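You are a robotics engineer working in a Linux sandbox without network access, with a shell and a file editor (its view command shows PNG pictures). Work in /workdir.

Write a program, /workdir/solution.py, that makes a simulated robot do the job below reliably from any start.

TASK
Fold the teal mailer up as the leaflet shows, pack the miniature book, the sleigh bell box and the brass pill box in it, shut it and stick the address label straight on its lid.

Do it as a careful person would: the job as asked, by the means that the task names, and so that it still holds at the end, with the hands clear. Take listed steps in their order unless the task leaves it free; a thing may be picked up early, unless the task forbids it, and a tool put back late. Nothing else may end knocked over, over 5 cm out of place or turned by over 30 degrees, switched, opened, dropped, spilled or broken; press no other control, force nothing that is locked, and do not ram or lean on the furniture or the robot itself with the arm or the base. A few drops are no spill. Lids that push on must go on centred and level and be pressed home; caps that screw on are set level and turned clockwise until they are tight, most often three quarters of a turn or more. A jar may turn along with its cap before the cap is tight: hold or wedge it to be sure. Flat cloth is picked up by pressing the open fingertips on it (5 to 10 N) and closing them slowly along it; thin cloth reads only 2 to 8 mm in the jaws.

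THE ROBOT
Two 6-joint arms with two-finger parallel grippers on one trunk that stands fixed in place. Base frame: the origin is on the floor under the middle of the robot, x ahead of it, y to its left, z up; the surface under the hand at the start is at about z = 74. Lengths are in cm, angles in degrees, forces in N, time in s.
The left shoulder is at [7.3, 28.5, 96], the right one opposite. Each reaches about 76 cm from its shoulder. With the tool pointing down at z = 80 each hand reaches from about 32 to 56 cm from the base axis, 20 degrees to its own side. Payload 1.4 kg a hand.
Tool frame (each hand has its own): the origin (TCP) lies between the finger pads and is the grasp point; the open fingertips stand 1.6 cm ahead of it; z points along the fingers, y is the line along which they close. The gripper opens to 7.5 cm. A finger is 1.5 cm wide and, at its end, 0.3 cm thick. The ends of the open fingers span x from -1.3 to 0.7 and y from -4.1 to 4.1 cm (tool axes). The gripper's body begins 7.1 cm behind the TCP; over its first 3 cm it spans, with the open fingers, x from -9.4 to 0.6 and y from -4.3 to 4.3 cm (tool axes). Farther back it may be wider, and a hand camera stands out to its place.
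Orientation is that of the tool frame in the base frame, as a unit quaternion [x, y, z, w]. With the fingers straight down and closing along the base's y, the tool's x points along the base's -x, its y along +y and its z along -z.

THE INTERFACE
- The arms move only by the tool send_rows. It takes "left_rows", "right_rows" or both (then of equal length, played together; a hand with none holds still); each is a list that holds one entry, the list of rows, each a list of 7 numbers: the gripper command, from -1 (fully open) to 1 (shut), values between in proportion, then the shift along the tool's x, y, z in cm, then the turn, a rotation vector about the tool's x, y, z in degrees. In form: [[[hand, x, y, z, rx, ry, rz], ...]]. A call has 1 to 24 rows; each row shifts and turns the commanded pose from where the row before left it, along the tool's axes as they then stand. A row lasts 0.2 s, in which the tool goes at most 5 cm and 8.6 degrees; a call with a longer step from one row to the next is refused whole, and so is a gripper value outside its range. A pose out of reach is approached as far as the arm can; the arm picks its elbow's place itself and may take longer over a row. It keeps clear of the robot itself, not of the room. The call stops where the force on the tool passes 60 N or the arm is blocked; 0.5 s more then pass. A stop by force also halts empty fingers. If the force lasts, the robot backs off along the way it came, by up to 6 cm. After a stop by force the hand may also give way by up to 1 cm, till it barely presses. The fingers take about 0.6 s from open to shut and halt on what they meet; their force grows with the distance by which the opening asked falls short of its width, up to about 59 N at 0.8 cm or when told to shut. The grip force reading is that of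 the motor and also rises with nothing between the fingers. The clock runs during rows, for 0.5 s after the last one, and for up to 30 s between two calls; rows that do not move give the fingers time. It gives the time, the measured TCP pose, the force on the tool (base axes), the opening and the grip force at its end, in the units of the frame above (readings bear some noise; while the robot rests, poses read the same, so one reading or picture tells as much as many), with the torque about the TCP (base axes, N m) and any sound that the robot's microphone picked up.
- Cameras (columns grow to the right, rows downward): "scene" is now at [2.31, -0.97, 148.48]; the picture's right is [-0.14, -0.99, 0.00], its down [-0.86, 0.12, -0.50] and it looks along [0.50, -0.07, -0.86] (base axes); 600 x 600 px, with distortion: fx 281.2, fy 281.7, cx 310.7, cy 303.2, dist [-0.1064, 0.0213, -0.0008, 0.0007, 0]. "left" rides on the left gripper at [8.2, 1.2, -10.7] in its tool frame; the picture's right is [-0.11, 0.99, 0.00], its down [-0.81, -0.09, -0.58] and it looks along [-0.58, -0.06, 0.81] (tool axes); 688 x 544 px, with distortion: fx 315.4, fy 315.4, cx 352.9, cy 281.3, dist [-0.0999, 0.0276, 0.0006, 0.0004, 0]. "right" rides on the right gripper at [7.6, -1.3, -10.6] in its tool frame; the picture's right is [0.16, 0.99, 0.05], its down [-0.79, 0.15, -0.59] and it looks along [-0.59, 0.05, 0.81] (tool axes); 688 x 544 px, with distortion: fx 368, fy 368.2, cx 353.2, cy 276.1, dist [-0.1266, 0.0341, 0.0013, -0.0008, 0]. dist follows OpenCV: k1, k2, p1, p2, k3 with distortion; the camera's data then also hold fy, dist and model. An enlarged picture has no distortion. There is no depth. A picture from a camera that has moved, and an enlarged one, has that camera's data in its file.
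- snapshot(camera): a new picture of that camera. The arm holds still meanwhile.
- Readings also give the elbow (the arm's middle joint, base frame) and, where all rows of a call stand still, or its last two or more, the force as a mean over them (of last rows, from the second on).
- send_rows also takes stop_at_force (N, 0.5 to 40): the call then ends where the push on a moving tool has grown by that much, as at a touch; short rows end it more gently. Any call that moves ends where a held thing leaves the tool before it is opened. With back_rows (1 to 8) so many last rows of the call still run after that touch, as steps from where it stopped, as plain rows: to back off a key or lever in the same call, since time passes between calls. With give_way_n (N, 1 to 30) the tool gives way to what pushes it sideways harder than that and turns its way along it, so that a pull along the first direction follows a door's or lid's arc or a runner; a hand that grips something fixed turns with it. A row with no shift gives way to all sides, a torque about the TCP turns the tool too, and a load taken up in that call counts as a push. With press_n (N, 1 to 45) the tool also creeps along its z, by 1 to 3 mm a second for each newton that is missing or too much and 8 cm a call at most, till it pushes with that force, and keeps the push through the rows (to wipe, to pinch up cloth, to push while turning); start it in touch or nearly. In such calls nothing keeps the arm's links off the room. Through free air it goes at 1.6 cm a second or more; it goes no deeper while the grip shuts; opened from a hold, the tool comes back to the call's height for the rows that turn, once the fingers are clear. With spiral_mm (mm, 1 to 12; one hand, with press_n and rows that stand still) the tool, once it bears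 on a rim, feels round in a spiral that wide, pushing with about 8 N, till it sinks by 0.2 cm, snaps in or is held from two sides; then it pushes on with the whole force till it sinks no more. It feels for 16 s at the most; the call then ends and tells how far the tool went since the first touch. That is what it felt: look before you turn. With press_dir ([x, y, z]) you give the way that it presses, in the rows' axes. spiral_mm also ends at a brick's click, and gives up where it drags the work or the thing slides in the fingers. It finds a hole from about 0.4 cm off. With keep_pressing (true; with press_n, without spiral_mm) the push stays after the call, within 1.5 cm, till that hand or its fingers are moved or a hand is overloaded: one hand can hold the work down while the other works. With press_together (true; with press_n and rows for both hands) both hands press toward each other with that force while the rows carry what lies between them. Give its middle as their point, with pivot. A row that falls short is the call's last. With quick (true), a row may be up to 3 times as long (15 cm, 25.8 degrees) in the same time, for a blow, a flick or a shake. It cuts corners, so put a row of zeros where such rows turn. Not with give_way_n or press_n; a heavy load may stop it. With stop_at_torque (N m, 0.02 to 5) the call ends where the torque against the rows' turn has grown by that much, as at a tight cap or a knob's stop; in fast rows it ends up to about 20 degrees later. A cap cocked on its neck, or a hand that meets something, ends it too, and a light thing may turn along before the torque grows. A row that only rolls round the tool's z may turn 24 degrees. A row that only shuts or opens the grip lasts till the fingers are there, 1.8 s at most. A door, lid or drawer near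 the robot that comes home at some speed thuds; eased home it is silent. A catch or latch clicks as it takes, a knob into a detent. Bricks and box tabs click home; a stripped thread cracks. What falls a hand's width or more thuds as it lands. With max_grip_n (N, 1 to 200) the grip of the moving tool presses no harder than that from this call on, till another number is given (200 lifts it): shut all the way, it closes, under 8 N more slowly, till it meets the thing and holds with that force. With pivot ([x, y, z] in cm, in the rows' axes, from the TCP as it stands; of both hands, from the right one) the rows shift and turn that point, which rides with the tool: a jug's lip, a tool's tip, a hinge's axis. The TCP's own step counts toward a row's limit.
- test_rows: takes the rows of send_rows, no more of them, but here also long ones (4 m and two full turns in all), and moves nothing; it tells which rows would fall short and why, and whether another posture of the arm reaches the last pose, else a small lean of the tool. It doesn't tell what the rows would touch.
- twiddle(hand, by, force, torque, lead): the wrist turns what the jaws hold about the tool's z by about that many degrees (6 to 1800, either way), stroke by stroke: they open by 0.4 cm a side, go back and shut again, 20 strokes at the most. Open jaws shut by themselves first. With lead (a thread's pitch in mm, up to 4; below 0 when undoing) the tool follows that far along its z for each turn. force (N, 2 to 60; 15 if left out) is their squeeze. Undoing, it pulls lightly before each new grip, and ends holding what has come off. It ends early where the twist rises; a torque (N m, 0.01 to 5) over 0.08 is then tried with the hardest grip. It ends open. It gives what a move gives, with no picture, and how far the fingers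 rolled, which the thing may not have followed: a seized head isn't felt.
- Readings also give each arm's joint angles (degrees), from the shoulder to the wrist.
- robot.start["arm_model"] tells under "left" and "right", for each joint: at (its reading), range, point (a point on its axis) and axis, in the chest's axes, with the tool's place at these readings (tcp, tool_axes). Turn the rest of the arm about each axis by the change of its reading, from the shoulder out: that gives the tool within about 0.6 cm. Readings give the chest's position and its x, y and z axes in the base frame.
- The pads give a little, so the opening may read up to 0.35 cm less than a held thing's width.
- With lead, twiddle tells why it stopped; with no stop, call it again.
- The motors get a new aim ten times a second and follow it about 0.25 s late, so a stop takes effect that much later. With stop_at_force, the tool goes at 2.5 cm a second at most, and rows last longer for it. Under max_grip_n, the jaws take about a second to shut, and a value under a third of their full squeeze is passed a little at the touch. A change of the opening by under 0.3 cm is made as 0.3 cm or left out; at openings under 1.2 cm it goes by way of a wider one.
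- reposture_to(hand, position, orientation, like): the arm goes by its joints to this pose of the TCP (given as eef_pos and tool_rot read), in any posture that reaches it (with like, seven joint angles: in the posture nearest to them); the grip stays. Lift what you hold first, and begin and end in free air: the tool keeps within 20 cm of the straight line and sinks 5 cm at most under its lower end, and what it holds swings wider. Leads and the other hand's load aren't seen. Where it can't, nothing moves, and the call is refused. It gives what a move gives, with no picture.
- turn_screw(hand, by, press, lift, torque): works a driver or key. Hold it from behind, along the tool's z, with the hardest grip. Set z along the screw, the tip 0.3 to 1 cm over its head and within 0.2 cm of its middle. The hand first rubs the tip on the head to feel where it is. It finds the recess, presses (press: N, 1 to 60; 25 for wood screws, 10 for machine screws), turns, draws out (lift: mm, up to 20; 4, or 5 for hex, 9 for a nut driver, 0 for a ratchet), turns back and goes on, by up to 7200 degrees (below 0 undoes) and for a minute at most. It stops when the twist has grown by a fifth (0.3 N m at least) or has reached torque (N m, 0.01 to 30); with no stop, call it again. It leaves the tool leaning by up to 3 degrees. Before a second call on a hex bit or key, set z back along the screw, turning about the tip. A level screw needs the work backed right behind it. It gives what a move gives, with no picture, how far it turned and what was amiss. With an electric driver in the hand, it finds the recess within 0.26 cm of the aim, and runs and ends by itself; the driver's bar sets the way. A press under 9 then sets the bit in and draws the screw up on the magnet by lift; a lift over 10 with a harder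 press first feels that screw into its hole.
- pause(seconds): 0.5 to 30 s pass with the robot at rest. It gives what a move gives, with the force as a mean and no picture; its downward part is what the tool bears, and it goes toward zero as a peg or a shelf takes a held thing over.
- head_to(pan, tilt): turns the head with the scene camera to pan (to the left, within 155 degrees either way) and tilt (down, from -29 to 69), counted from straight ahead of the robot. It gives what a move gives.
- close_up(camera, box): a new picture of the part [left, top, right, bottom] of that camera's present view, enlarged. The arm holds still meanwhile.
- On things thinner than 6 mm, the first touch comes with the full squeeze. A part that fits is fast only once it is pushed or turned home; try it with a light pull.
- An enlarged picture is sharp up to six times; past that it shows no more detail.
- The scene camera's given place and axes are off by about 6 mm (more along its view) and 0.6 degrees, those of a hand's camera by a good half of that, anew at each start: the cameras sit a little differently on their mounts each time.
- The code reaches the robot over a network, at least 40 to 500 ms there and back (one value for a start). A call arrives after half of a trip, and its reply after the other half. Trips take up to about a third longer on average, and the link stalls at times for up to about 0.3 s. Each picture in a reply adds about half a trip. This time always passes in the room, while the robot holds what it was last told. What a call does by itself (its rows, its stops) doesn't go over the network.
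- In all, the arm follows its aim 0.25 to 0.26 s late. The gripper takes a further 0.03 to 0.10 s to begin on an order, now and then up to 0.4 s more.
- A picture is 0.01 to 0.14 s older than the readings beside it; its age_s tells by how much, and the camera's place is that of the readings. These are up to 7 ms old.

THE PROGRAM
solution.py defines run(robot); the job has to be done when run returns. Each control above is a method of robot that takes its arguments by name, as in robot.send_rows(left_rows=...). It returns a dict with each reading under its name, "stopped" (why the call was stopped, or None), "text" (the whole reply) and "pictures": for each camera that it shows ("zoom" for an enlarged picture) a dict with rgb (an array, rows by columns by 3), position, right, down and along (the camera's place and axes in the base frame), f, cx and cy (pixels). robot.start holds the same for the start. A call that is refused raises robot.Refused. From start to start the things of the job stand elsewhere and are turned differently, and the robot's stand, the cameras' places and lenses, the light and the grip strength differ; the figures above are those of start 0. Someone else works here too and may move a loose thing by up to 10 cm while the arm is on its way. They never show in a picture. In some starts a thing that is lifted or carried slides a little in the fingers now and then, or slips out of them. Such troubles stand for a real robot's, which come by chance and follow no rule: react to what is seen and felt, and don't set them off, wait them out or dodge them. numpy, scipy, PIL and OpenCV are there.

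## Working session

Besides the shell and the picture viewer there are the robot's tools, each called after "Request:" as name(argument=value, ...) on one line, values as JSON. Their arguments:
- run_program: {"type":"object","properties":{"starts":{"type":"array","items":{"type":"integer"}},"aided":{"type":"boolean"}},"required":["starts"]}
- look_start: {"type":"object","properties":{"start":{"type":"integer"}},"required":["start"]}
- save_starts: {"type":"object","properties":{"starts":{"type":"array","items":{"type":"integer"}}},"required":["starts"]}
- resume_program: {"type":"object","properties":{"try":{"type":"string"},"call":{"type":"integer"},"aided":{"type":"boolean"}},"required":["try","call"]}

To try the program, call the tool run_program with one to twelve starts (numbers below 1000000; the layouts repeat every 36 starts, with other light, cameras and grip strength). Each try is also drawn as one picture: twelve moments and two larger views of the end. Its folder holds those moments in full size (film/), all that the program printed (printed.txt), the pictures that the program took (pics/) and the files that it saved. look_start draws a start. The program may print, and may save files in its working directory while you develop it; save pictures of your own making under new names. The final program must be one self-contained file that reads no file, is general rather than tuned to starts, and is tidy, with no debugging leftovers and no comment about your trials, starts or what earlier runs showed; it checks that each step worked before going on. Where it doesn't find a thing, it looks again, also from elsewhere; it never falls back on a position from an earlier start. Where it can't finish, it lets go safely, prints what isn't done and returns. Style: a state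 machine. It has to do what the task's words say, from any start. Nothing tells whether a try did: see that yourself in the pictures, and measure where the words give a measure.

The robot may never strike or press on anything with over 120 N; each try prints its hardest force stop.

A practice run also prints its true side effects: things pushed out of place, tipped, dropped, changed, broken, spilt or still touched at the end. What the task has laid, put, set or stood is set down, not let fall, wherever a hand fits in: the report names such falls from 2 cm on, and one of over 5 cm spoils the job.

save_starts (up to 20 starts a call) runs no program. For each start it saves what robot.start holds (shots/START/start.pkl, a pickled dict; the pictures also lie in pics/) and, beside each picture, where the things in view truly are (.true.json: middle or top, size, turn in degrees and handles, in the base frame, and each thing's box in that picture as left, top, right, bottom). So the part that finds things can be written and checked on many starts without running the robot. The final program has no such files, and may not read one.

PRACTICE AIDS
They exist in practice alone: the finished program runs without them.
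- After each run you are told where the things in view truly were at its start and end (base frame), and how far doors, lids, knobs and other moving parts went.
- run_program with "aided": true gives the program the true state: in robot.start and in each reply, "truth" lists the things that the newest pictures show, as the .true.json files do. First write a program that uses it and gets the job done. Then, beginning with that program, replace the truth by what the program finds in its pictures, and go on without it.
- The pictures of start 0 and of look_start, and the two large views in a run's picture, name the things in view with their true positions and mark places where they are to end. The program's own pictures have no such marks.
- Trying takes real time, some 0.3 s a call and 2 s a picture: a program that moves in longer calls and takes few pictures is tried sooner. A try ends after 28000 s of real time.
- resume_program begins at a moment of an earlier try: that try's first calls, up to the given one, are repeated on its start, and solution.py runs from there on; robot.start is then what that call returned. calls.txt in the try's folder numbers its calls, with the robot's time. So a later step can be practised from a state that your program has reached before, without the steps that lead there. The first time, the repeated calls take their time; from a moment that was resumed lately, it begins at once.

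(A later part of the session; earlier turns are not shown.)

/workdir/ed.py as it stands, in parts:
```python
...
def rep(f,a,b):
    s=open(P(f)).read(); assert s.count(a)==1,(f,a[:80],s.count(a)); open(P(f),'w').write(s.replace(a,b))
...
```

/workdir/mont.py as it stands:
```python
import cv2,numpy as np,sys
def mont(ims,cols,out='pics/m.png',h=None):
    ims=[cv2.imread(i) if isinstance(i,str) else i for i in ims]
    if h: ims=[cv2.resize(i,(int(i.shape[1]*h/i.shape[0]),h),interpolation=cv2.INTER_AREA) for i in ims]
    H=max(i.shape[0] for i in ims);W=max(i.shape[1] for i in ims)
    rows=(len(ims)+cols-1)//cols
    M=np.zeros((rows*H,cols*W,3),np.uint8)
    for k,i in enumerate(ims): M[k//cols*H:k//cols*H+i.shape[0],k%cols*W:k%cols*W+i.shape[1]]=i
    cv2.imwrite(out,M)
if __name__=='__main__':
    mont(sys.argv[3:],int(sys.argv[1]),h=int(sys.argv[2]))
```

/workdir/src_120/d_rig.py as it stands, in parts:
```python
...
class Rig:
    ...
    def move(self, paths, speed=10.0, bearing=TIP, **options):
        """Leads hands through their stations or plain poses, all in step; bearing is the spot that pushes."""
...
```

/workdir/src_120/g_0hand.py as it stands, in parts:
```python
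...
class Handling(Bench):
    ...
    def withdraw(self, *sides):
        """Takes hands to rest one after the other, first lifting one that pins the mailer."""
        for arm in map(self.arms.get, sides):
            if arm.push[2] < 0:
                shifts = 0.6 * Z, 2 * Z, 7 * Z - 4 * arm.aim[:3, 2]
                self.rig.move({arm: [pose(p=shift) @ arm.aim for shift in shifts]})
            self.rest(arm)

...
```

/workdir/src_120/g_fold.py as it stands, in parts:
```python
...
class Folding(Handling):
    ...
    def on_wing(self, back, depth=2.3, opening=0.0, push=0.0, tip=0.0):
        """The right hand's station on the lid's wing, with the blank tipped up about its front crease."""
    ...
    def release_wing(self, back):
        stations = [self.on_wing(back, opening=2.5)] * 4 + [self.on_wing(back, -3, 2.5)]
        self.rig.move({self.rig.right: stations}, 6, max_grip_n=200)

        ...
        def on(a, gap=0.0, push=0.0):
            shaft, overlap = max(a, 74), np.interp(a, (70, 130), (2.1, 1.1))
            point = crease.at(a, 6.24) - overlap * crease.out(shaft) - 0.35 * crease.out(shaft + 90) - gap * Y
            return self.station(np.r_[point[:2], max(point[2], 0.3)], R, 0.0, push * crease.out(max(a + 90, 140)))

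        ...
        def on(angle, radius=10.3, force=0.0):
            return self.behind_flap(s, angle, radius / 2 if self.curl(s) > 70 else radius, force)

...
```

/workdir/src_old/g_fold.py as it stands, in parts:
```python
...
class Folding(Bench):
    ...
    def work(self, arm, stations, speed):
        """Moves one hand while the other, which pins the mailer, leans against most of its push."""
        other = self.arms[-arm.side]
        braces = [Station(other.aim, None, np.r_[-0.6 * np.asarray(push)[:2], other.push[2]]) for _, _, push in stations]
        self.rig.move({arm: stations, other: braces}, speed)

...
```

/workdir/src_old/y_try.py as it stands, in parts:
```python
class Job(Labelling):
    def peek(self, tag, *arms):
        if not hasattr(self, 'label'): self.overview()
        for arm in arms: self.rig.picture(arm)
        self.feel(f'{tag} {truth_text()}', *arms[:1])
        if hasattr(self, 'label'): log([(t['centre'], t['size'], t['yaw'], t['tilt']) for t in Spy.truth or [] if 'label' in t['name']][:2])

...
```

View /workdir/pics/m.png

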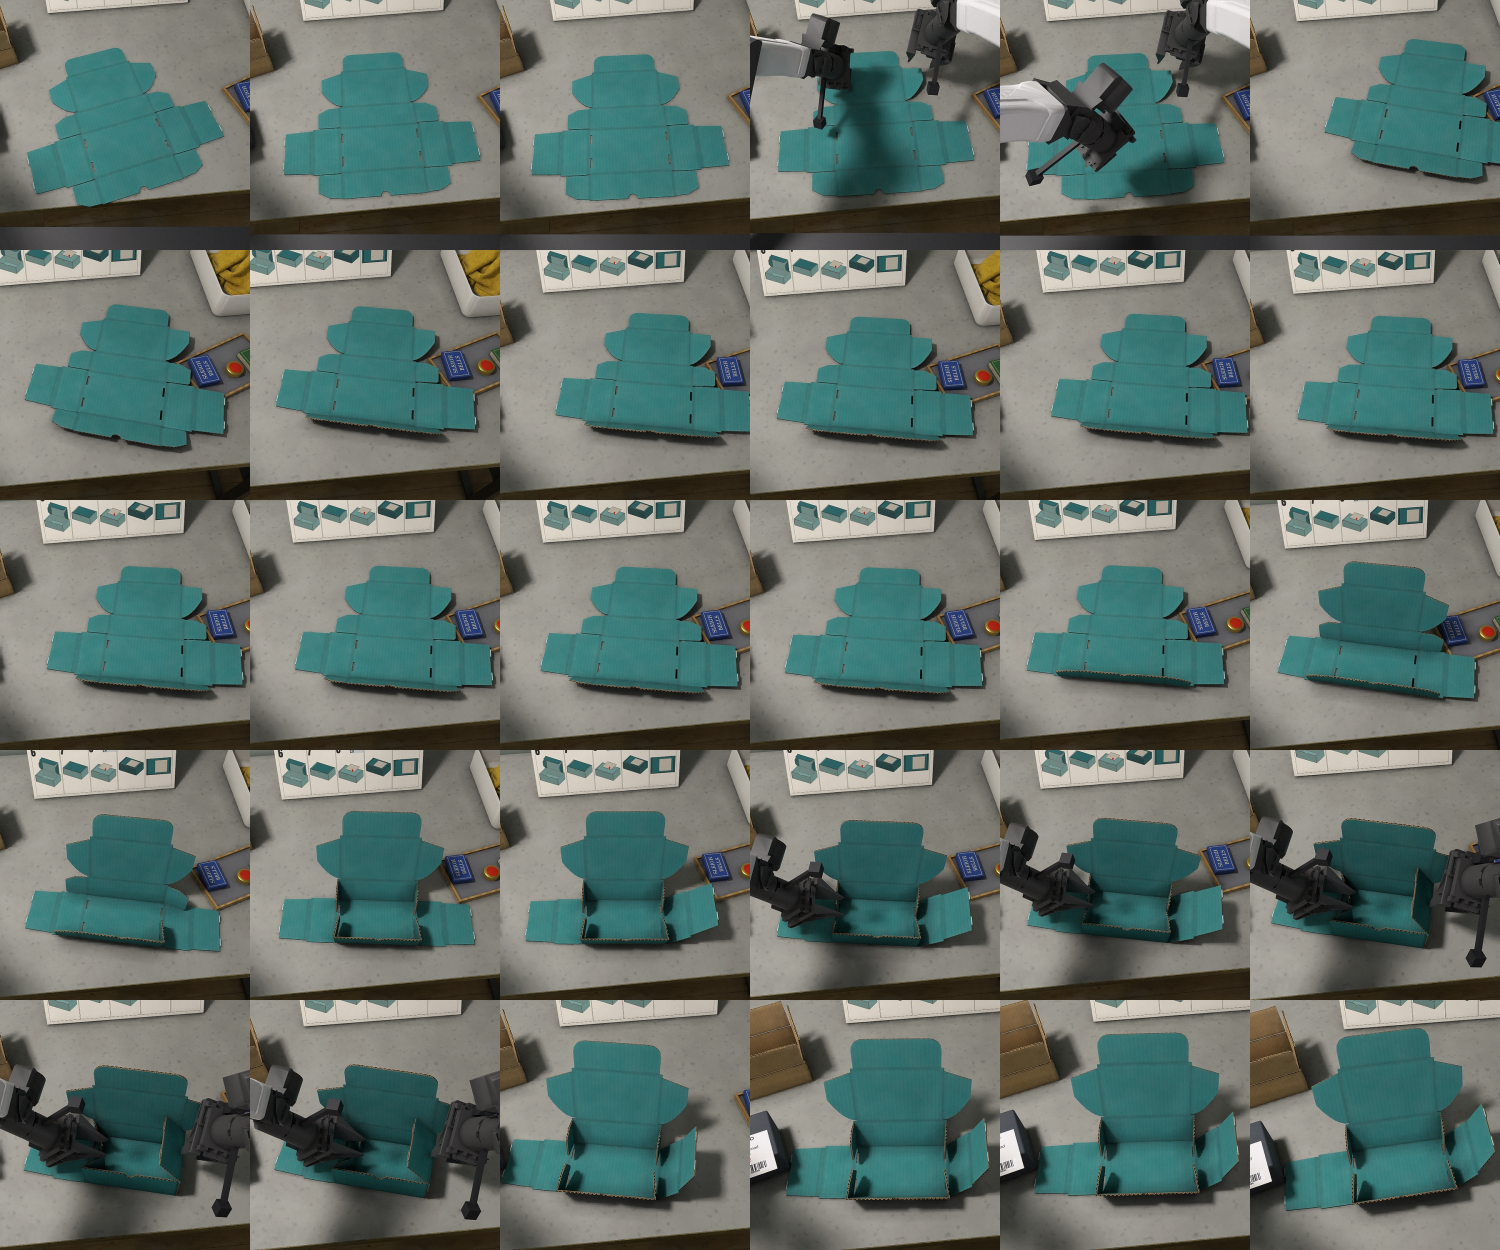

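```bash
cd /workdir && cat > zs.py <<'EOF'
import sys,glob,os
from mont import mont
run,a,b,n=sys.argv[1],int(sys.argv[2]),int(sys.argv[3]),int(sys.argv[4])
kinds=sys.argv[5].split(',') if len(sys.argv)>5 else ['zoom']
fs=sorted((int(os.path.basename(f).split('_')[0]),f) for k in kinds for f in glob.glob(f'runs/{run}/pics/*_{k}.png'))
fs=[x for x in fs if a<=x[0]<=b]
import numpy as np,cv2
if len(fs)>n: fs=[fs[int(round(i))] for i in np.linspace(0,len(fs)-1,n)]
cols=6 if len(fs)>16 else 4 if len(fs)>6 else 3 if len(fs)>4 else 2
h=1500//cols
ims=[]
for k,f in fs:
    i=cv2.imread(f); s=h/max(i.shape[:2]); i=cv2.resize(i,None,fx=s,fy=s,interpolation=cv2.INTER_AREA)
    cv2.putText(i,str(k),(4,18),0,0.6,(0,255,255),2); ims.append(i)
mont(ims,cols)
EOF
ls runs/120_start138/pics/*scene.png | sed 's/.*\///' | tr '\n' ' '; python3 zs.py 120_start138 80 2000 36
```

```text
000_scene.png 005_scene.png 007_scene.png 1007_scene.png 783_scene.png 785_scene.png 787_scene.png 807_scene.png 827_scene.png 991_scene.png 
```

View /workdir/pics/m.png

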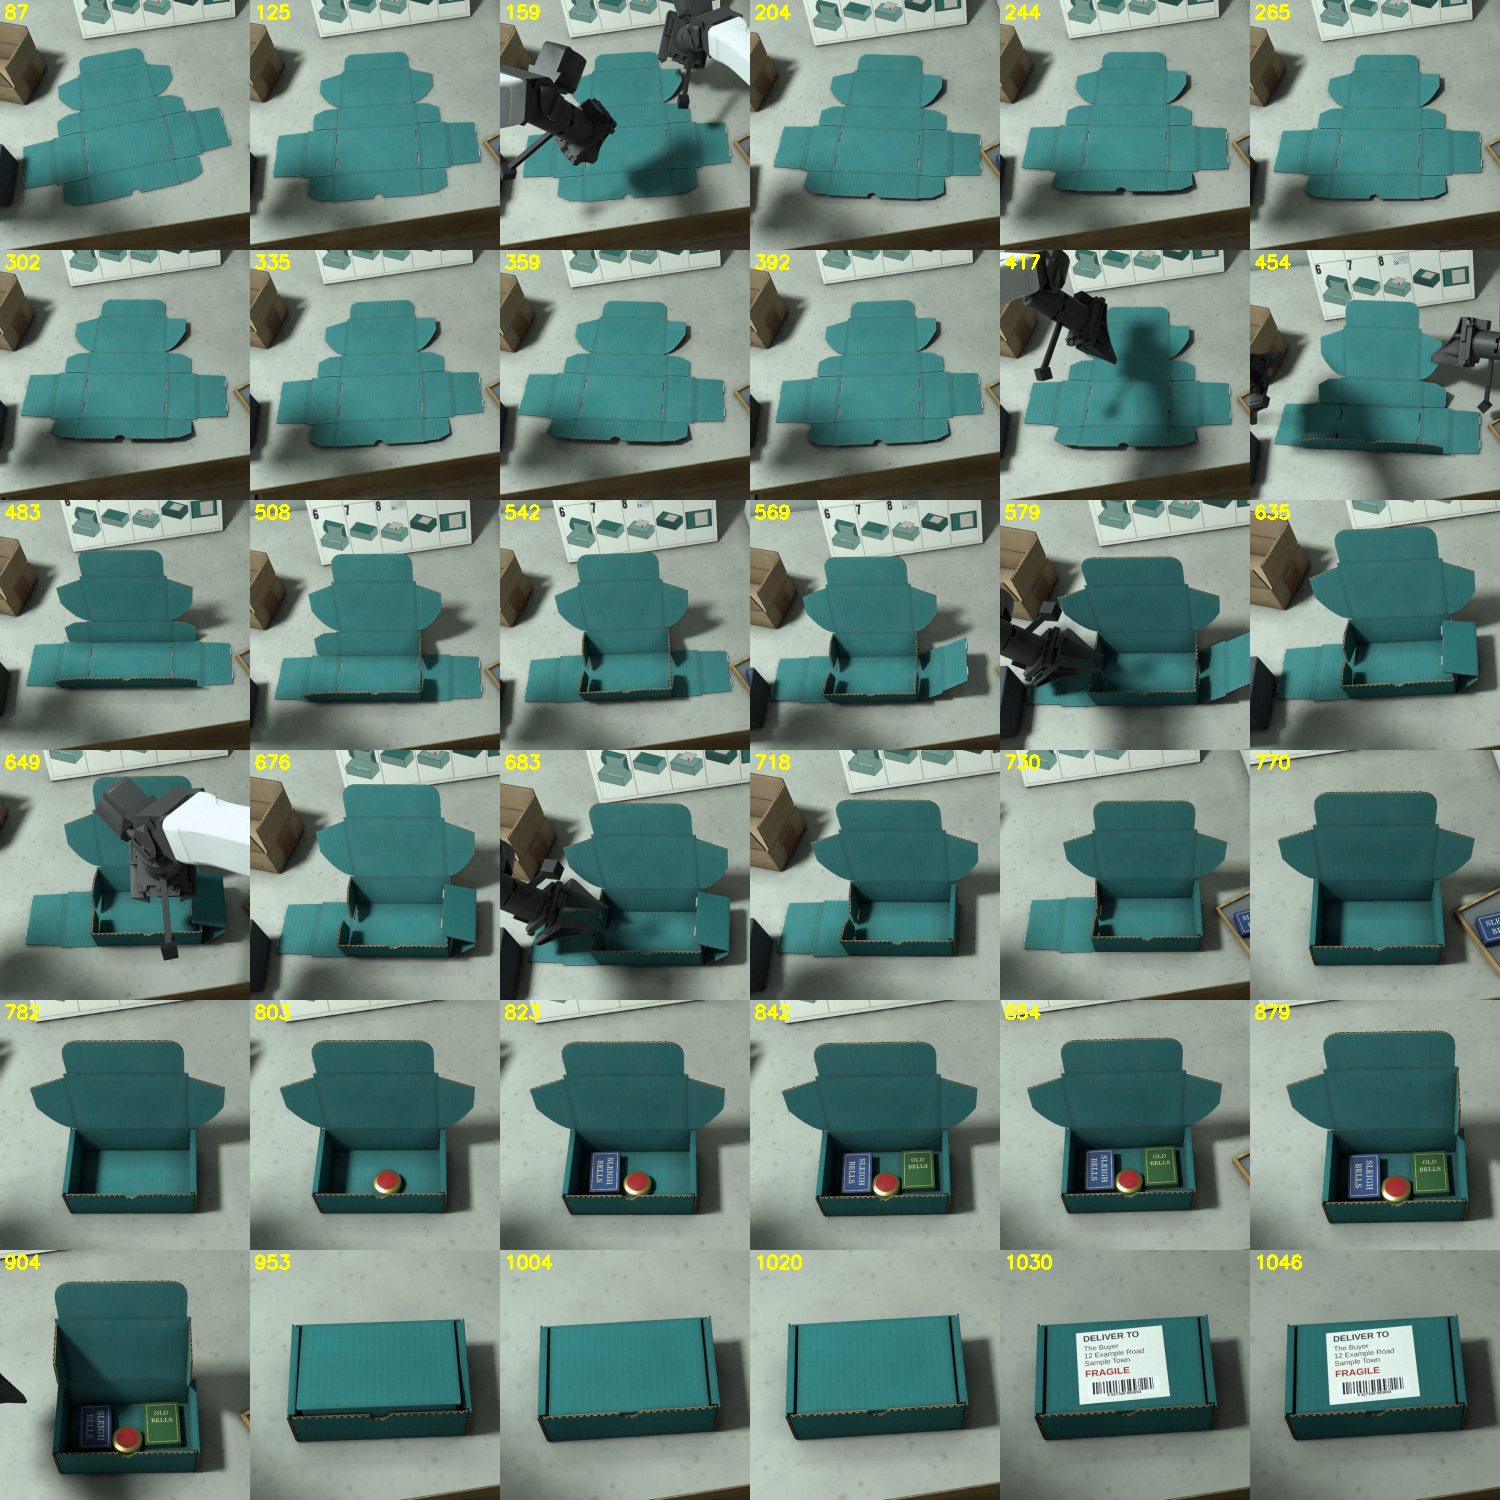

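```bash
cd /workdir && ls runs/120_start133/pics/*.png | sed 's/.*\///' | tail -32 | tr '\n' ' '; tail -100 runs/120_start133/calls.txt | head -50 | tr '\n' ';'; python3 zs.py 120_start133 600 2000 4 left
```

```text
565_left.png 578_zoom.png 584_zoom.png 610_right.png 612_zoom.png 613_zoom.png 614_scene.png 630_zoom.png 631_zoom.png 632_zoom.png 633_scene.png 636_left.png 649_zoom.png 650_zoom.png 651_scene.png 654_left.png 658_zoom.png 659_zoom.png 660_scene.png 663_left.png 667_zoom.png 668_zoom.png 669_scene.png 672_left.png 676_zoom.png 677_zoom.png 678_scene.png 681_left.png 685_zoom.png 686_zoom.png 687_scene.png 690_left.png 538 1285.8 s send_rows;539 1287.1 s send_rows;540 1288.2 s send_rows;541 1290.2 s send_rows;542 1291.8 s send_rows;543 1293.8 s send_rows;544 1295.5 s send_rows;545 1296.9 s send_rows;546 1301.9 s send_rows;547 1304.8 s pause;548 1307.0 s send_rows;549 1310.5 s send_rows;550 1313.4 s send_rows;551 1314.7 s pause;552 1315.1 s snapshot;553 1319.2 s send_rows;554 1319.5 s close_up;555 1320.1 s close_up;556 1320.8 s snapshot;557 1326.5 s send_rows;558 1327.9 s send_rows;559 1329.6 s send_rows;560 1330.6 s send_rows;561 1332.2 s send_rows;562 1333.7 s send_rows;563 1335.1 s send_rows;564 1336.6 s send_rows;565 1338.1 s send_rows;566 1339.6 s send_rows;567 1341.2 s send_rows;568 1342.3 s send_rows;569 1344.2 s send_rows;570 1345.7 s send_rows;571 1349.9 s send_rows;572 1350.2 s close_up;573 1350.9 s close_up;574 1351.6 s close_up;575 1352.3 s snapshot;576 1356.0 s send_rows;577 1357.4 s pause;578 1357.8 s snapshot;579 1360.0 s send_rows;580 1363.7 s send_rows;581 1367.2 s send_rows;582 1368.6 s send_rows;583 1370.2 s send_rows;584 1371.7 s send_rows;585 1373.3 s send_rows;586 1374.7 s send_rows;587 1376.0 s send_rows;
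```

View /workdir/pics/m.png

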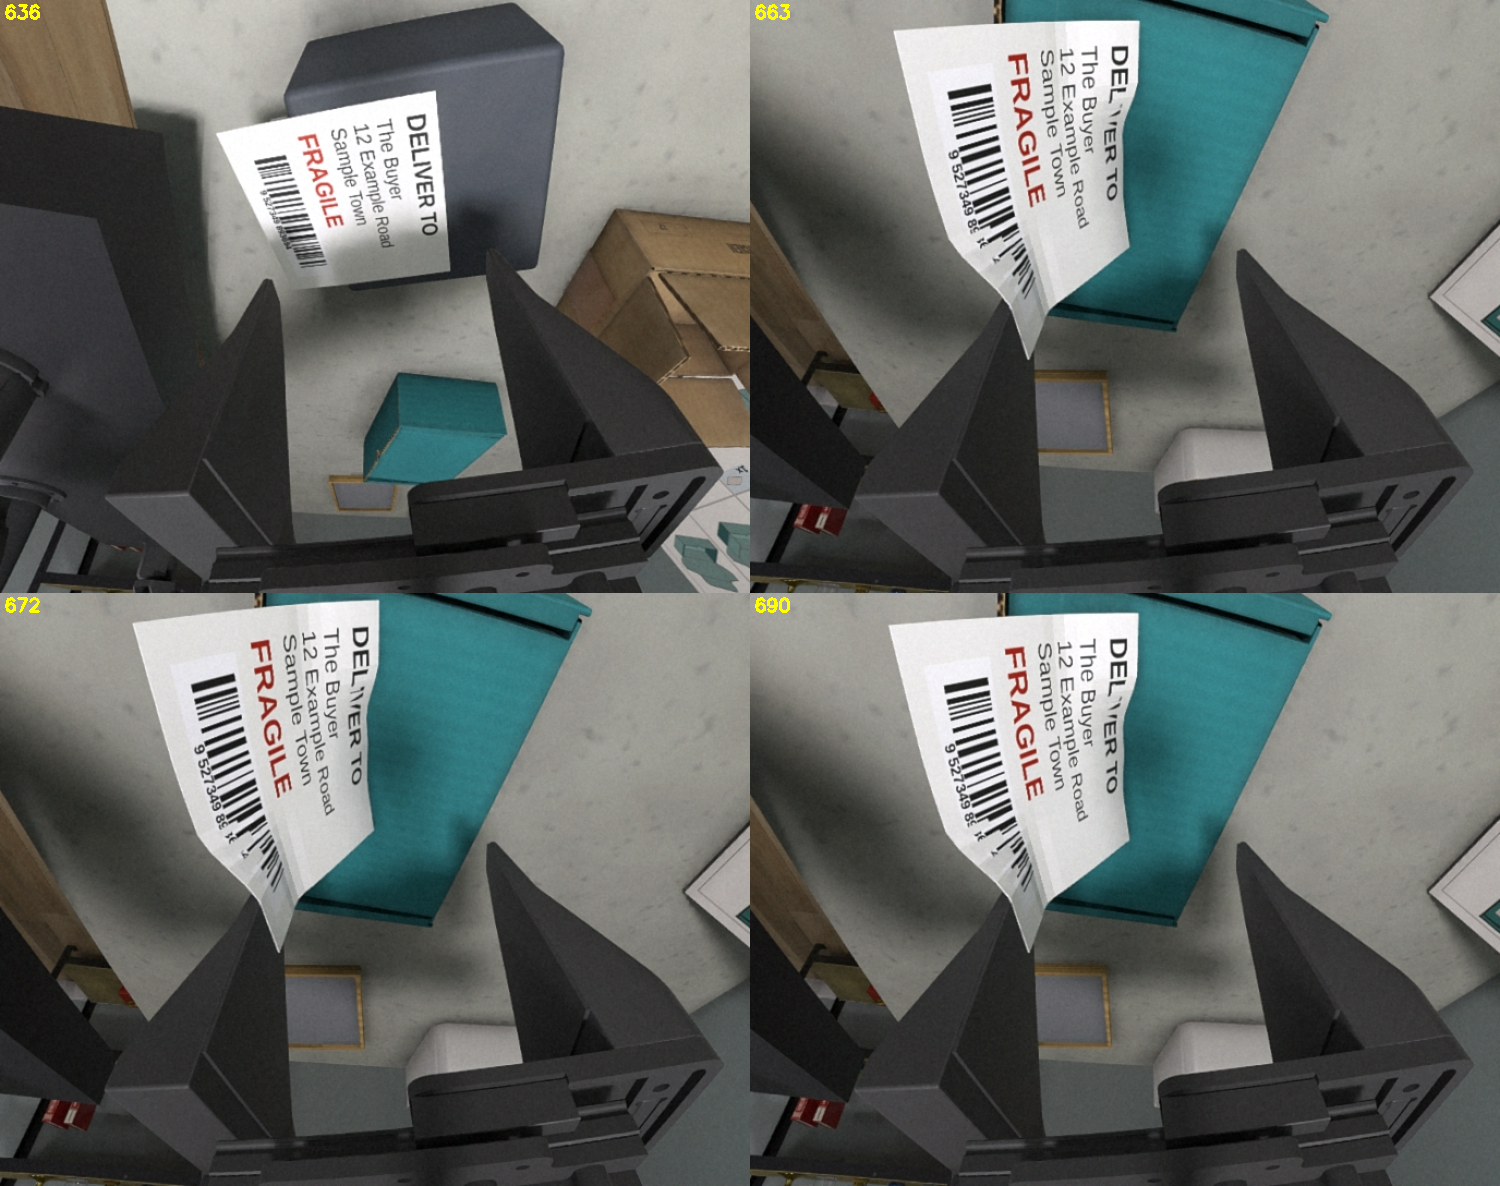

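```bash
cd /workdir && cat src/z_dev.py src/y_try.py | head -150; cat build.sh; cat final.py | head -60
```

```text
import pickle, traceback, time, glob
np.set_printoptions(precision=2, suppress=True, linewidth=220)
LOG = None
def log(*a):
    global LOG
    if LOG is None: LOG = open('log.txt', 'w')
    print(f'[{Spy.n}]', *[round(float(x), 2) if isinstance(x, (float, np.floating)) else x for x in a], file=LOG, flush=True)
SHORT = {'front wall': 'front', 'back wall': 'back', 'lid': 'lid', 'tuck flap': 'tuck'}
for _w, _s in (('left', -1), ('right', 1)):
    SHORT.update({f'{_w} outer wall': ('outer', _s), f'{_w} wall top': ('top', _s), f'{_w} inner wall': ('inner', _s), f'{_w} front ear': ('front ear', _s), f'{_w} back ear': ('back ear', _s), f'{_w} lid wing': ('wing', _s)})
def nm(n): return n if isinstance(n, str) else {'outer': 'O', 'top': 'T', 'inner': 'I', 'front ear': 'FE', 'back ear': 'BE', 'wing': 'W'}[n[0]] + 'l r'[n[1] + 1]
def fmt(a, least=.9): return ' '.join(f'{nm(n)}={a[n]:.0f}' for n in NAMES if n in a and abs(a[n]) > least)
def truth_text():
    a, m = parse(Spy.truth)
    return fmt({k: v for k, v in a.items() if abs(v - 90) > (7 if 'ear' in k[0] else 6 if k[0] in ('top', 'inner') else 4) or k in ('lid', 'tuck') or k[0] == 'wing'}, 2.5) + (f" @{m['centre'][0]},{m['centre'][1]},{m['yaw']:.0f}" + f" tilt{m['tilt']}" * (m['tilt'] > 0) if m else '')
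def parse(truth):
    a, m = {}, None
    for t in truth or []:
        if t['name'][12:] in SHORT and t['name'].startswith('teal'): a[SHORT[t['name'][12:]]] = t['now']
        if t['name'] == 'teal mailer': m = t
    return a, m
class Spy:
    n = 0; truth = None; still = False
    def __init__(s, robot): s.r = robot; s.start = robot.start; s.Refused = robot.Refused
    def __getattr__(s, name):
        def f(**k):
            r = getattr(s.r, name)(**k); Spy.n += 1
            if r['pictures']:
                Spy.truth = (Spy.truth if Spy.still else []) + (r.get('truth') or [])
            Spy.still = bool(r['pictures'])
            extra = [l for l in r['text'].splitlines() if not l.startswith(('left_', 'right_', 'clock', 'chest', 'head pan', 'stops so far', 'left joints allow', 'right joints allow'))]
            if extra and not r['pictures']: log('TEXT', extra)
            return r
        return f
_pic = Rig.picture
def _picture(self, arm=None, box=None):
    p = _pic(self, arm, box); tag = f'p{Spy.n:03d}_{arm.name[0] if arm else "s"}'
    cv2.imwrite(tag + '.jpg', p.rgb[..., ::-1], [cv2.IMWRITE_JPEG_QUALITY, 97, cv2.IMWRITE_JPEG_SAMPLING_FACTOR, cv2.IMWRITE_JPEG_SAMPLING_FACTOR_444])
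    m = JOB.mailer
    pickle.dump(dict(T=p.T, focal=p.focal, centre=p.centre, dist=p.dist, hidden=cv2.imencode('.png', p.hidden)[1], truth=Spy.truth, M=m and (m.T, dict(m.angles)), hands={a.side: (a.pose(), a.opening) for a in self.arms.values()}), open(tag + '.pk', 'wb'))
    return p
Rig.picture = _picture
def plain(o):
    if type(o).__module__ == Arm.__module__ and not isinstance(o, type): return {'__c': type(o).__name__, **{k: plain(v) for k, v in vars(o).items() if k not in ('robot', 'teal', 'arm', 'arms', 'troubles')}}
    return o
def unplain(d):
    if isinstance(d, dict) and '__c' in d:
        o = object.__new__(globals()[d['__c']]); vars(o).update({k: unplain(v) for k, v in d.items() if k != '__c'}); return o
    return d
def restore(path, robot):
    state, d = pickle.load(open(path, 'rb')); job = unplain(d)
    job.arms = job.rig.arms = {-1: job.rig.left, 1: job.rig.right}; job.rig.robot = robot; vars(job).setdefault('seated', set()); job.troubles = Trouble, getattr(robot, 'Refused', Trouble), ValueError
    return state, job
def run(robot):
    global JOB
    robot = Spy(robot)
    if robot.start.get('clock', 1) > 0:
        clock = lambda r: float(open(f'/workdir/runs/{r[0]}/calls.txt').readlines()[int(r[1]) - 1].split()[1])
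        r = min([(x + '::').split(':') for x in RESUME.split()], key=lambda r: abs(clock(r) - robot.start['clock']))
        state, job = restore(f'/workdir/runs/{r[0]}/ck{int(r[1]):03d}.pkl', robot); Spy.n = int(r[1]); state, stop = r[2].replace('_', ' ') or FROM or state, r[3].replace('_', ' ') or STOP
    else:
        state, stop, job = None, STOP, Job(robot)
    JOB = job
    full = lambda n: n and next(k for k in job.states() if n in k)
    try:
        job.run(full(state), full(stop) or None)
        log('END cpu', time.process_time())
    except Exception:
        log('\n'.join(l for l in traceback.format_exc().splitlines() if l.strip(' ~^'))[-700:])


def _peek(self, tag, *arms):
    self.overview()
    if PEEK: [self.rig.picture(arm) for arm in arms]
    self.feel(f'{tag} {truth_text()}', *arms[:1])
def _feel(self, tag, *arms):
    log(tag, *[x for a in arms for x in ('|', apply(inv(self.mailer.T) @ a.pose(), TIP).round(1), (self.mailer.T[:3, :3].T @ a.pushing()).round(1), a.opening)])
def _checkpoint(self, name):
    self.rig.wait(); pickle.dump((name, plain(self)), open(f'ck{Spy.n:03d}.pkl', 'wb'))
def true_of(name): return [(*t['centre'], t['yaw'], t['tilt']) for t in Spy.truth or [] if name in t['name']][-1:]
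Job.peek, Job.feel, Job.checkpoint, PEEK = _peek, _feel, _checkpoint, False
#!/bin/bash
# build.sh ["run:call[:state[:stop]] ..." [state [stop]]]
cd /workdir
{ cat src/*.py; echo "RESUME, FROM, STOP = '$1', '$2', '$3'"; } > solution.py
python3 -c "import runpy;runpy.run_path('solution.py')"
"""Builds the stripped program."""
import glob,re,sys,ast
out=[]
for f in sorted(glob.glob('/workdir/src/[a-k]*.py')):
    for l in open(f):
        if re.match(r'\s*(log\(|self\.(peek|feel|checkpoint)\()',l): continue
        out.append(l)
s=''.join(out).replace('def run(self, name=None, stop=None):','def run(self):').replace('name = name or names[0]','name = names[0]').replace('while name and name != stop:','while name:')
s+='\n\ndef run(robot):\n    Job(robot).run()\n'
ast.parse(s); open(sys.argv[1],'w').write(s)
for i,l in enumerate(s.splitlines()):
    if len(l)>120: print(i+1,len(l),l.strip())
names=re.findall(r'(?:def|class) (\w+)',s)+re.findall(r'\b[A-Z][A-Z_]{2,}\b',s)
print(len(s.splitlines()),'lines; unused:',{n for n in names if len(re.findall(r'\b'+n+r'\b',s))<2})
```

```bash
cd /workdir && grep -n "def crease_front" -A42 src/g_fold.py; grep -n "def log\|def peek\|def feel\|def checkpoint" -A14 src/*.py | head -90; ls runs | grep -E "^(118|119)"
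```

```text
91:    def crease_front(self):
92-        """Pins the front wall and tips the rest of the blank up by the wing, which leaves the wall a little raised."""
93-        arm = self.rig.right
94-        if self.mailer.angles["front"] < 14:
95-            self.pin(self.rig.left, (-3, -7.8), hand((-22, -10), 30), force=22)
96-            self.pinch_wing(0)
97-            top = 42 + 4 * self.attempt
98-            self.work(arm, [self.on_wing(7 * share, push=1.3 * share, tip=tip)
99-                            for share, tip in ((0.5, 6), (1, 14), (1, 24), (1, 33), (1, top))], 5)
100-            self.peek('tipped', arm)
101-            self.rig.wait(3)
102-            self.work(arm, [self.on_wing(3, tip=30), self.on_wing(0, tip=20)], 5)
103-            self.withdraw(-1)
104-            self.rig.move({arm: [self.on_wing(0, tip=tip) for tip in (10, 0)]}, 5)
105-            self.release_wing(0)
106-            self.withdraw(1)
107-            self.look({"front": (0, 60), ("wing", 1): (15, 40)}, 3)
108-        return self.mailer.angles["front"] >= 12
109-
110-    def raise_front(self):
111-        """Pushes the front wall well past upright, so that it stands once it has sprung back."""
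112-        arm, start = self.rig.right, self.mailer.angles["front"]
113-        crease, R = Crease("front", {}, 2.5), hand((20, -16), 180)
114-
115-        def on(a, gap=0.0, push=0.0):
116-            shaft, overlap = max(a, 74), np.interp(a, (70, 130), (2.1, 1.1))
117-            point = crease.at(a, 6.24) - overlap * crease.out(shaft) - 0.35 * crease.out(shaft + 90) - gap * Y
118-            return self.station(np.r_[point[:2], max(point[2], 0.3)], R, 0.0, push * crease.out(max(a + 90, 140)))
119-
120-        if start <= 68:
121-            self.pin(self.rig.left, (1, 4.5), hand((-40, -3), 75), force=24)
122-            self.swing({arm: raised(on(start, 1.5), 4)})
123-            self.work(arm, [on(start, 1.2), on(start)], 4)
124-            self.work(arm, [on(a, push=5.5 + 0.5 * self.attempt) for a in np.linspace(start + 3, 141, 11)], 3)
125-            self.peek('over', arm)
126-            self.rig.wait(15)
127-            self.work(arm, [on(a) for a in range(140, 59, -20)] + [backed(on(60), 5)], 6)
128-            self.withdraw(1, -1)
129-            self.look({"front": (0, 110)})
130-        return self.mailer.angles["front"] > 68
131-
132-    def back_stands(self):
133-        """Whether the back wall is up, and the lid's wing flat enough to let the side flap by."""
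src/z_dev.py:6:def log(*a):
src/z_dev.py-7-    global LOG
src/z_dev.py-8-    if LOG is None: LOG = open('log.txt', 'w')
src/z_dev.py-9-    print(f'[{Spy.n}]', *[round(float(x), 2) if isinstance(x, (float, np.floating)) else x for x in a], file=LOG, flush=True)
src/z_dev.py-10-SHORT = {'front wall': 'front', 'back wall': 'back', 'lid': 'lid', 'tuck flap': 'tuck'}
src/z_dev.py-11-for _w, _s in (('left', -1), ('right', 1)):
src/z_dev.py-12-    SHORT.update({f'{_w} outer wall': ('outer', _s), f'{_w} wall top': ('top', _s), f'{_w} inner wall': ('inner', _s), f'{_w} front ear': ('front ear', _s), f'{_w} back ear': ('back ear', _s), f'{_w} lid wing': ('wing', _s)})
src/z_dev.py-13-def nm(n): return n if isinstance(n, str) else {'outer': 'O', 'top': 'T', 'inner': 'I', 'front ear': 'FE', 'back ear': 'BE', 'wing': 'W'}[n[0]] + 'l r'[n[1] + 1]
src/z_dev.py-14-def fmt(a, least=.9): return ' '.join(f'{nm(n)}={a[n]:.0f}' for n in NAMES if n in a and abs(a[n]) > least)
src/z_dev.py-15-def truth_text():
src/z_dev.py-16-    a, m = parse(Spy.truth)
src/z_dev.py-17-    return fmt({k: v for k, v in a.items() if abs(v - 90) > (7 if 'ear' in k[0] else 6 if k[0] in ('top', 'inner') else 4) or k in ('lid', 'tuck') or k[0] == 'wing'}, 2.5) + (f" @{m['centre'][0]},{m['centre'][1]},{m['yaw']:.0f}" + f" tilt{m['tilt']}" * (m['tilt'] > 0) if m else '')
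src/z_dev.py-18-def parse(truth):
src/z_dev.py-19-    a, m = {}, None
src/z_dev.py-20-    for t in truth or []:
118_start1
118_start12
118_start19
118_start2
118_start20
118_start26
118_start28
118_start31
118_start33
118_start34
118_start4
118_start5
119_start0
119_start10
119_start11
119_start12
119_start13
119_start16
119_start2
119_start25
119_start26
119_start30
119_start7
119_start9
```

```bash
cd /workdir; for r in runs/118_* runs/119_*; do echo "== $r"; awk '/STATE crease the front|== crease the front|crease the front wall/{p=1} /raise the back wall/{p=0} p' $r/log.txt | grep -v "sight" | cut -c1-150; done | head -120
```

```text
== runs/118_start1
[141] STATE crease the front wall 
[143] LOOK [38.4 -8.8] -93.2  272/278 | true Wr=27 @38.8,-8.7,-93
[145] left 287 250 miss [ 0.02 -0.11  0.02]
[147] pin before 8 | [-3.  -7.8  0.3] [ 1.6  0.8 -3.5] 0.0
[148] pin before 22 | [-3.1 -7.8  0.2] [  1.8   0.9 -11.8] 0.0
[149] pinned | [-3.5 -8.2 -0.3] [  1.1   0.5 -24.3] 0.0
[153] shut 0.24 0.24
[155] tipped front=44 back=6 Ol=3 Wr=26 @37.1,-8.7,-93 tilt44 | [11.3  9.4 18.5] [ 0.4 -1.3  0.6] 0.26
[163] LOOK [39.1 -7.9] -96.5 front=19 Wr=27 410/416 | true  @39.5,-7.9,-96
[164] STATE raise the front wall 
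[166] LOOK [39.1 -7.9] -96.5  320/328 | true front=19 @39.5,-7.9,-96
[168] left 218 205 miss [-0.08 -0.11  0.08]
[170] pin before 8 | [1.2 4.7 0.5] [ 1.   0.2 -1.2] 0.0
[171] pin before 24 | [1.2 4.6 0.1] [ 0.7  0.3 -8.8] 0.0
[172] pinned | [ 0.8  4.3 -0.6] [  0.3   0.2 -23.8] 0.0
[177] over front=135 @39.6,-8.0,-96 | [ 2.4 -2.4  3.5] [ 0.6  4.1 -4. ] 0.0
[183] LOOK [39.3 -8. ] -96.4 front=80 568/600 | true  @39.6,-8.0,-96
== runs/118_start12
[134] STATE crease the front wall 
[136] LOOK [44.4 -3.4] -93.3  249/266 | true Wr=32 @44.2,-3.8,-93
[138] left 231 204 miss [-0.08 -0.53  0.19]
[140] pin before 8 | [-3.1 -8.   0.5] [ 1.5  1.4 -4.5] 0.0
[141] pin before 22 | [-3.2 -8.   0.4] [  1.6   1.2 -12.9] 0.0
[142] pinned | [-3.6 -8.3  0.1] [  1.5   0.7 -26. ] 0.0
[146] shut 0.25 0.25
[148] tipped front=41 back=8 Ol=4 Wr=28 @42.7,-3.7,-94 tilt41 | [11.6  9.9 18.5] [ 0.3 -1.8  1.1] 0.28
[156] LOOK [45.1 -2.5] -95.9 front=19 Wr=29 405/409 | true  @44.8,-2.9,-96
[157] STATE raise the front wall 
[159] LOOK [45.1 -2.5] -95.9  322/328 | true front=19 @44.8,-2.9,-96
[161] left 177 170 miss [-0.09 -0.1   0.13]
[163] pin before 8 | [1.  4.6 0.3] [ 0.2 -0.4 -0.8] 0.0
[164] pin before 24 | [0.9 4.6 0. ] [ 0.7 -0.2 -8.6] 0.0
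[165] pinned | [ 0.7  4.3 -0.5] [  0.7   0.1 -24.1] 0.0
[170] over front=135 @44.9,-2.9,-96 | [ 2.7 -2.6  3.5] [-0.2  4.5 -4.8] 0.0
[176] LOOK [45.2 -2.6] -95.9 front=80 562/589 | true  @44.9,-2.9,-96
== runs/118_start19
[154] STATE crease the front wall 
[156] LOOK [41.1  0.7] -91.9  243/272 | true Wr=24 @42.1,0.9,-92
[158] left 274 242 miss [-0.08 -0.12  0.06]
[160] pin before 8 | [-3.  -7.9  0.3] [ 1.1  1.  -4. ] 0.0
[161] pin before 22 | [-3.  -8.1  0.2] [  1.3   1.2 -12.6] 0.0
[162] pinned | [-3.4 -8.6 -0.3] [  0.7   1.  -24.8] 0.0
[166] shut 0.24 0.24
[168] tipped front=42 back=7 Ol=3 Wr=28 @40.7,0.8,-92 tilt43 | [11.4  9.9 18.2] [ 1.8 -2.4  2.1] 0.26
[176] LOOK [42.   1.5] -94.8 front=20 Wr=25 400/414 | true  @43.0,1.7,-95
[177] STATE raise the front wall 
[179] LOOK [42.   1.5] -94.8  317/330 | true front=19 @43.0,1.7,-95
[181] left 220 210 miss [-0.22 -0.14  0.08]
[183] pin before 8 | [0.9 4.4 0.4] [ 1.1  0.1 -1.7] 0.0
[184] pin before 24 | [0.9 4.3 0.1] [ 0.7  0.1 -9.3] 0.0
[185] pinned | [ 0.8  3.9 -0.4] [  0.2  -0.1 -24.3] 0.0
[190] over front=136 @43.1,1.6,-95 | [ 2.4 -2.5  3.4] [ 0.1  4.2 -4. ] 0.0
[196] LOOK [42.1  1.3] -94.8 front=81 553/598 | true  @43.0,1.5,-95
== runs/118_start2
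[127] STATE crease the front wall 
[129] LOOK [39.6 -2.4] -91.0  271/280 | true Wr=22 @39.4,-1.7,-91
[131] left 290 279 miss [ 0.01 -0.09 -0.01]
[133] pin before 8 | [-2.8 -7.8  0.3] [ 1.6  1.  -4.3] 0.0
[134] pin before 22 | [-3.  -7.7  0.2] [  1.9   1.1 -13.1] 0.0
[135] pinned | [-3.4 -8.2 -0.3] [  1.1   0.4 -24.4] 0.0
[139] shut 0.25 0.25
[141] tipped front=43 back=7 Ol=4 Wr=27 @37.9,-1.8,-91 tilt43 | [11.3  9.5 18.1] [ 0.3 -1.4  1.7] 0.25
[149] LOOK [40.4 -1.6] -93.5 front=19 Wr=23 416/422 | true  @40.3,-0.9,-93
[150] STATE raise the front wall 
[152] LOOK [40.5 -1.6] -93.5  333/335 | true front=19 @40.3,-0.9,-93
[154] left 229 223 miss [-0.1  -0.05  0.04]
[156] pin before 8 | [1.1 4.8 0.5] [ 1.5  0.4 -1.7] 0.0
[157] pin before 24 | [1.  4.7 0.2] [ 1.5  0.4 -9.4] 0.0
[158] pinned | [ 0.8  4.5 -0.3] [  1.2   0.2 -24.6] 0.0
[163] over front=136 @40.4,-1.0,-93 | [ 2.5 -2.5  3.4] [ 0.9  3.6 -3.1] 0.0
[169] LOOK [40.6 -1.7] -93.5 front=80 577/601 | true  @40.3,-1.0,-93
== runs/118_start20
[136] STATE crease the front wall 
[138] LOOK [43.7  2.2] -87.2  253/271 | true Wr=37 @43.9,1.3,-88
[140] left 299 262 miss [ 0.1   0.09 -0.11]
[142] pin before 8 | [-3.2 -7.8  0.2] [ 1.3  1.1 -3.6] 0.0
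[143] pin before 22 | [-3.1 -8.  -0. ] [  1.4   1.  -11.5] 0.0
[144] pinned | [-3.5 -8.6 -0.4] [  0.8   0.7 -23.9] 0.0
[148] shut 0.25 0.25
[150] tipped front=43 back=6 Ol=4 Wr=28 @42.3,1.2,-88 tilt43 | [11.4  9.7 18.5] [ 1.1 -1.9  1.8] 0.25
[158] LOOK [43.7  1.9] -86.9 front=19 Wr=28 401/410 | true  @44.0,1.1,-87
[159] STATE raise the front wall 
[161] LOOK [43.7  1.9] -86.9  312/325 | true front=20 @44.0,1.1,-87
[163] left 243 233 miss [0.13 0.07 0.07]
[165] pin before 8 | [1.  4.5 0.3] [ 0.8  0.1 -1.4] 0.0
[166] pin before 24 | [ 1.   4.5 -0.1] [ 1.3  0.5 -9. ] 0.0
[167] pinned | [ 0.7  4.  -0.8] [ -0.2  -0.1 -23.5] 0.0
[172] over front=136 @44.0,1.1,-87 | [ 2.5 -2.6  3.4] [ 0.3  3.7 -4.1] 0.0
[178] LOOK [43.8  2. ] -86.9 front=80 570/586 | true  @44.0,1.1,-87
== runs/118_start26
[121] STATE crease the front wall 
[123] LOOK [40.  -3.2] -89.7  269/276 | true Wr=25 @39.3,-3.7,-90
[125] left 255 231 miss [-0.04 -0.12  0.02]
[127] pin before 8 | [-2.5 -7.6  0.4] [ 0.7  0.6 -2.9] 0.0
[128] pin before 22 | [-2.6 -7.6  0.2] [  0.8   0.5 -11. ] 0.0
[129] pinned | [-3.1 -8.2 -0.4] [  0.2   0.2 -22.6] 0.0
[133] shut 0.22 0.24
[135] tipped front=44 back=6 Ol=3 Wr=28 @38.0,-4.0,-90 tilt45 | [11.4  9.7 18.2] [ 0.8 -1.7  1.3] 0.26
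[143] LOOK [41.4 -2.5] -93.0 front=20 Wr=25 411/416 | true  @40.8,-2.9,-93
[144] STATE raise the front wall 
[146] LOOK [41.4 -2.5] -93.0  324/333 | true front=20 @40.8,-2.9,-93
[148] left 220 210 miss [-0.06 -0.06  0.06]
[150] pin before 8 | [1.1 4.7 0.4] [ 0.9  0.1 -1.5] 0.0
[151] pin before 24 | [1.1 4.7 0.1] [ 1.3  0.3 -9.1] 0.0
[152] pinned | [ 0.7  4.3 -0.4] [  1.2   0.3 -24.5] 0.0
[157] over front=135 @40.9,-3.1,-93 | [ 2.6 -2.6  3.4] [ 0.2  4.1 -4. ] 0.0
[163] LOOK [41.6 -2.7] -93.1 front=80 568/599 | true  @40.8,-3.1,-93
== runs/118_start28
[149] STATE crease the front wall 
[151] LOOK [44.2 -0.2] -93.4  255/274 | true Wr=33 @43.9,-0.5,-94
[153] left 265 225 miss [-0.01 -0.19  0.08]
[155] pin before 8 | [-2.8 -8.   0.3] [ 0.9  1.2 -3.6] 0.0
[156] pin before 22 | [-2.9 -8.1  0.2] [  1.4   1.4 -12.2] 0.0
[157] pinned | [-3.2 -8.5 -0.2] [  0.9   0.9 -24.9] 0.0
[161] shut 0.24 0.24
[163] tipped front=43 back=7 Ol=3 Wr=27 @42.3,-0.4,-94 tilt43 | [11.3  9.5 18.3] [ 1.  -1.2  1.9] 0.24
[171] LOOK [44.9  0.5] -96.0 front=20 Wr=29 405/409 | true  @44.6,0.2,-97
[172] STATE raise the front wall 
[174] LOOK [44.9  0.5] -96.0  316/329 | true front=20 @44.6,0.2,-97
```

```bash
cd /workdir && cat > e.py <<'EOF'
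from ed import *
rep('g_fold.py','''            self.withdraw(-1)
            self.rig.move({arm: [self.on_wing(0, tip=tip) for tip in (10, 0)]}, 5)
            self.release_wing(0)
''','''            self.withdraw(-1)
            self.peek('unpinned', arm)
            self.rig.move({arm: [self.on_wing(0, tip=tip) for tip in (10, 0)]}, 5)
            self.peek('laid', arm)
            self.release_wing(0)
            self.peek('released', arm)
''')
rep('g_fold.py','''            self.work(arm, [on(start, 1.2), on(start)], 4)
            self.work(arm, [on(a, push=5.5''','''            self.work(arm, [on(start, 1.2), on(start)], 4)
            self.peek('under', arm)
            self.work(arm, [on(a, push=5.5''')
EOF
python3 e.py; sed -i 's/_checkpoint, False/_checkpoint, True/' src/z_dev.py src/y_try.py; grep -n "PEEK" src/*.py; ./build.sh "" "" "raise the back"; sed -n 128,150p runs/120_start137/calls.txt | tr '\n' ';'
```

```text
src/y_try.py:5:    if PEEK: [self.rig.picture(arm) for arm in arms]
src/y_try.py:12:Job.peek, Job.feel, Job.checkpoint, PEEK = _peek, _feel, _checkpoint, True
128 181.1 s send_rows;129 182.5 s send_rows;130 183.9 s send_rows;131 185.7 s send_rows;132 188.3 s send_rows;133 190.9 s send_rows;134 193.8 s send_rows;135 195.0 s send_rows;136 200.1 s send_rows;137 203.6 s pause;138 206.8 s send_rows;139 210.4 s send_rows;140 214.2 s send_rows;141 216.8 s send_rows;142 219.4 s send_rows;143 223.2 s send_rows;144 223.3 s close_up;145 223.6 s snapshot;146 223.8 s close_up;147 229.3 s send_rows;148 229.4 s close_up;149 230.6 s pause;150 230.7 s snapshot;
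```

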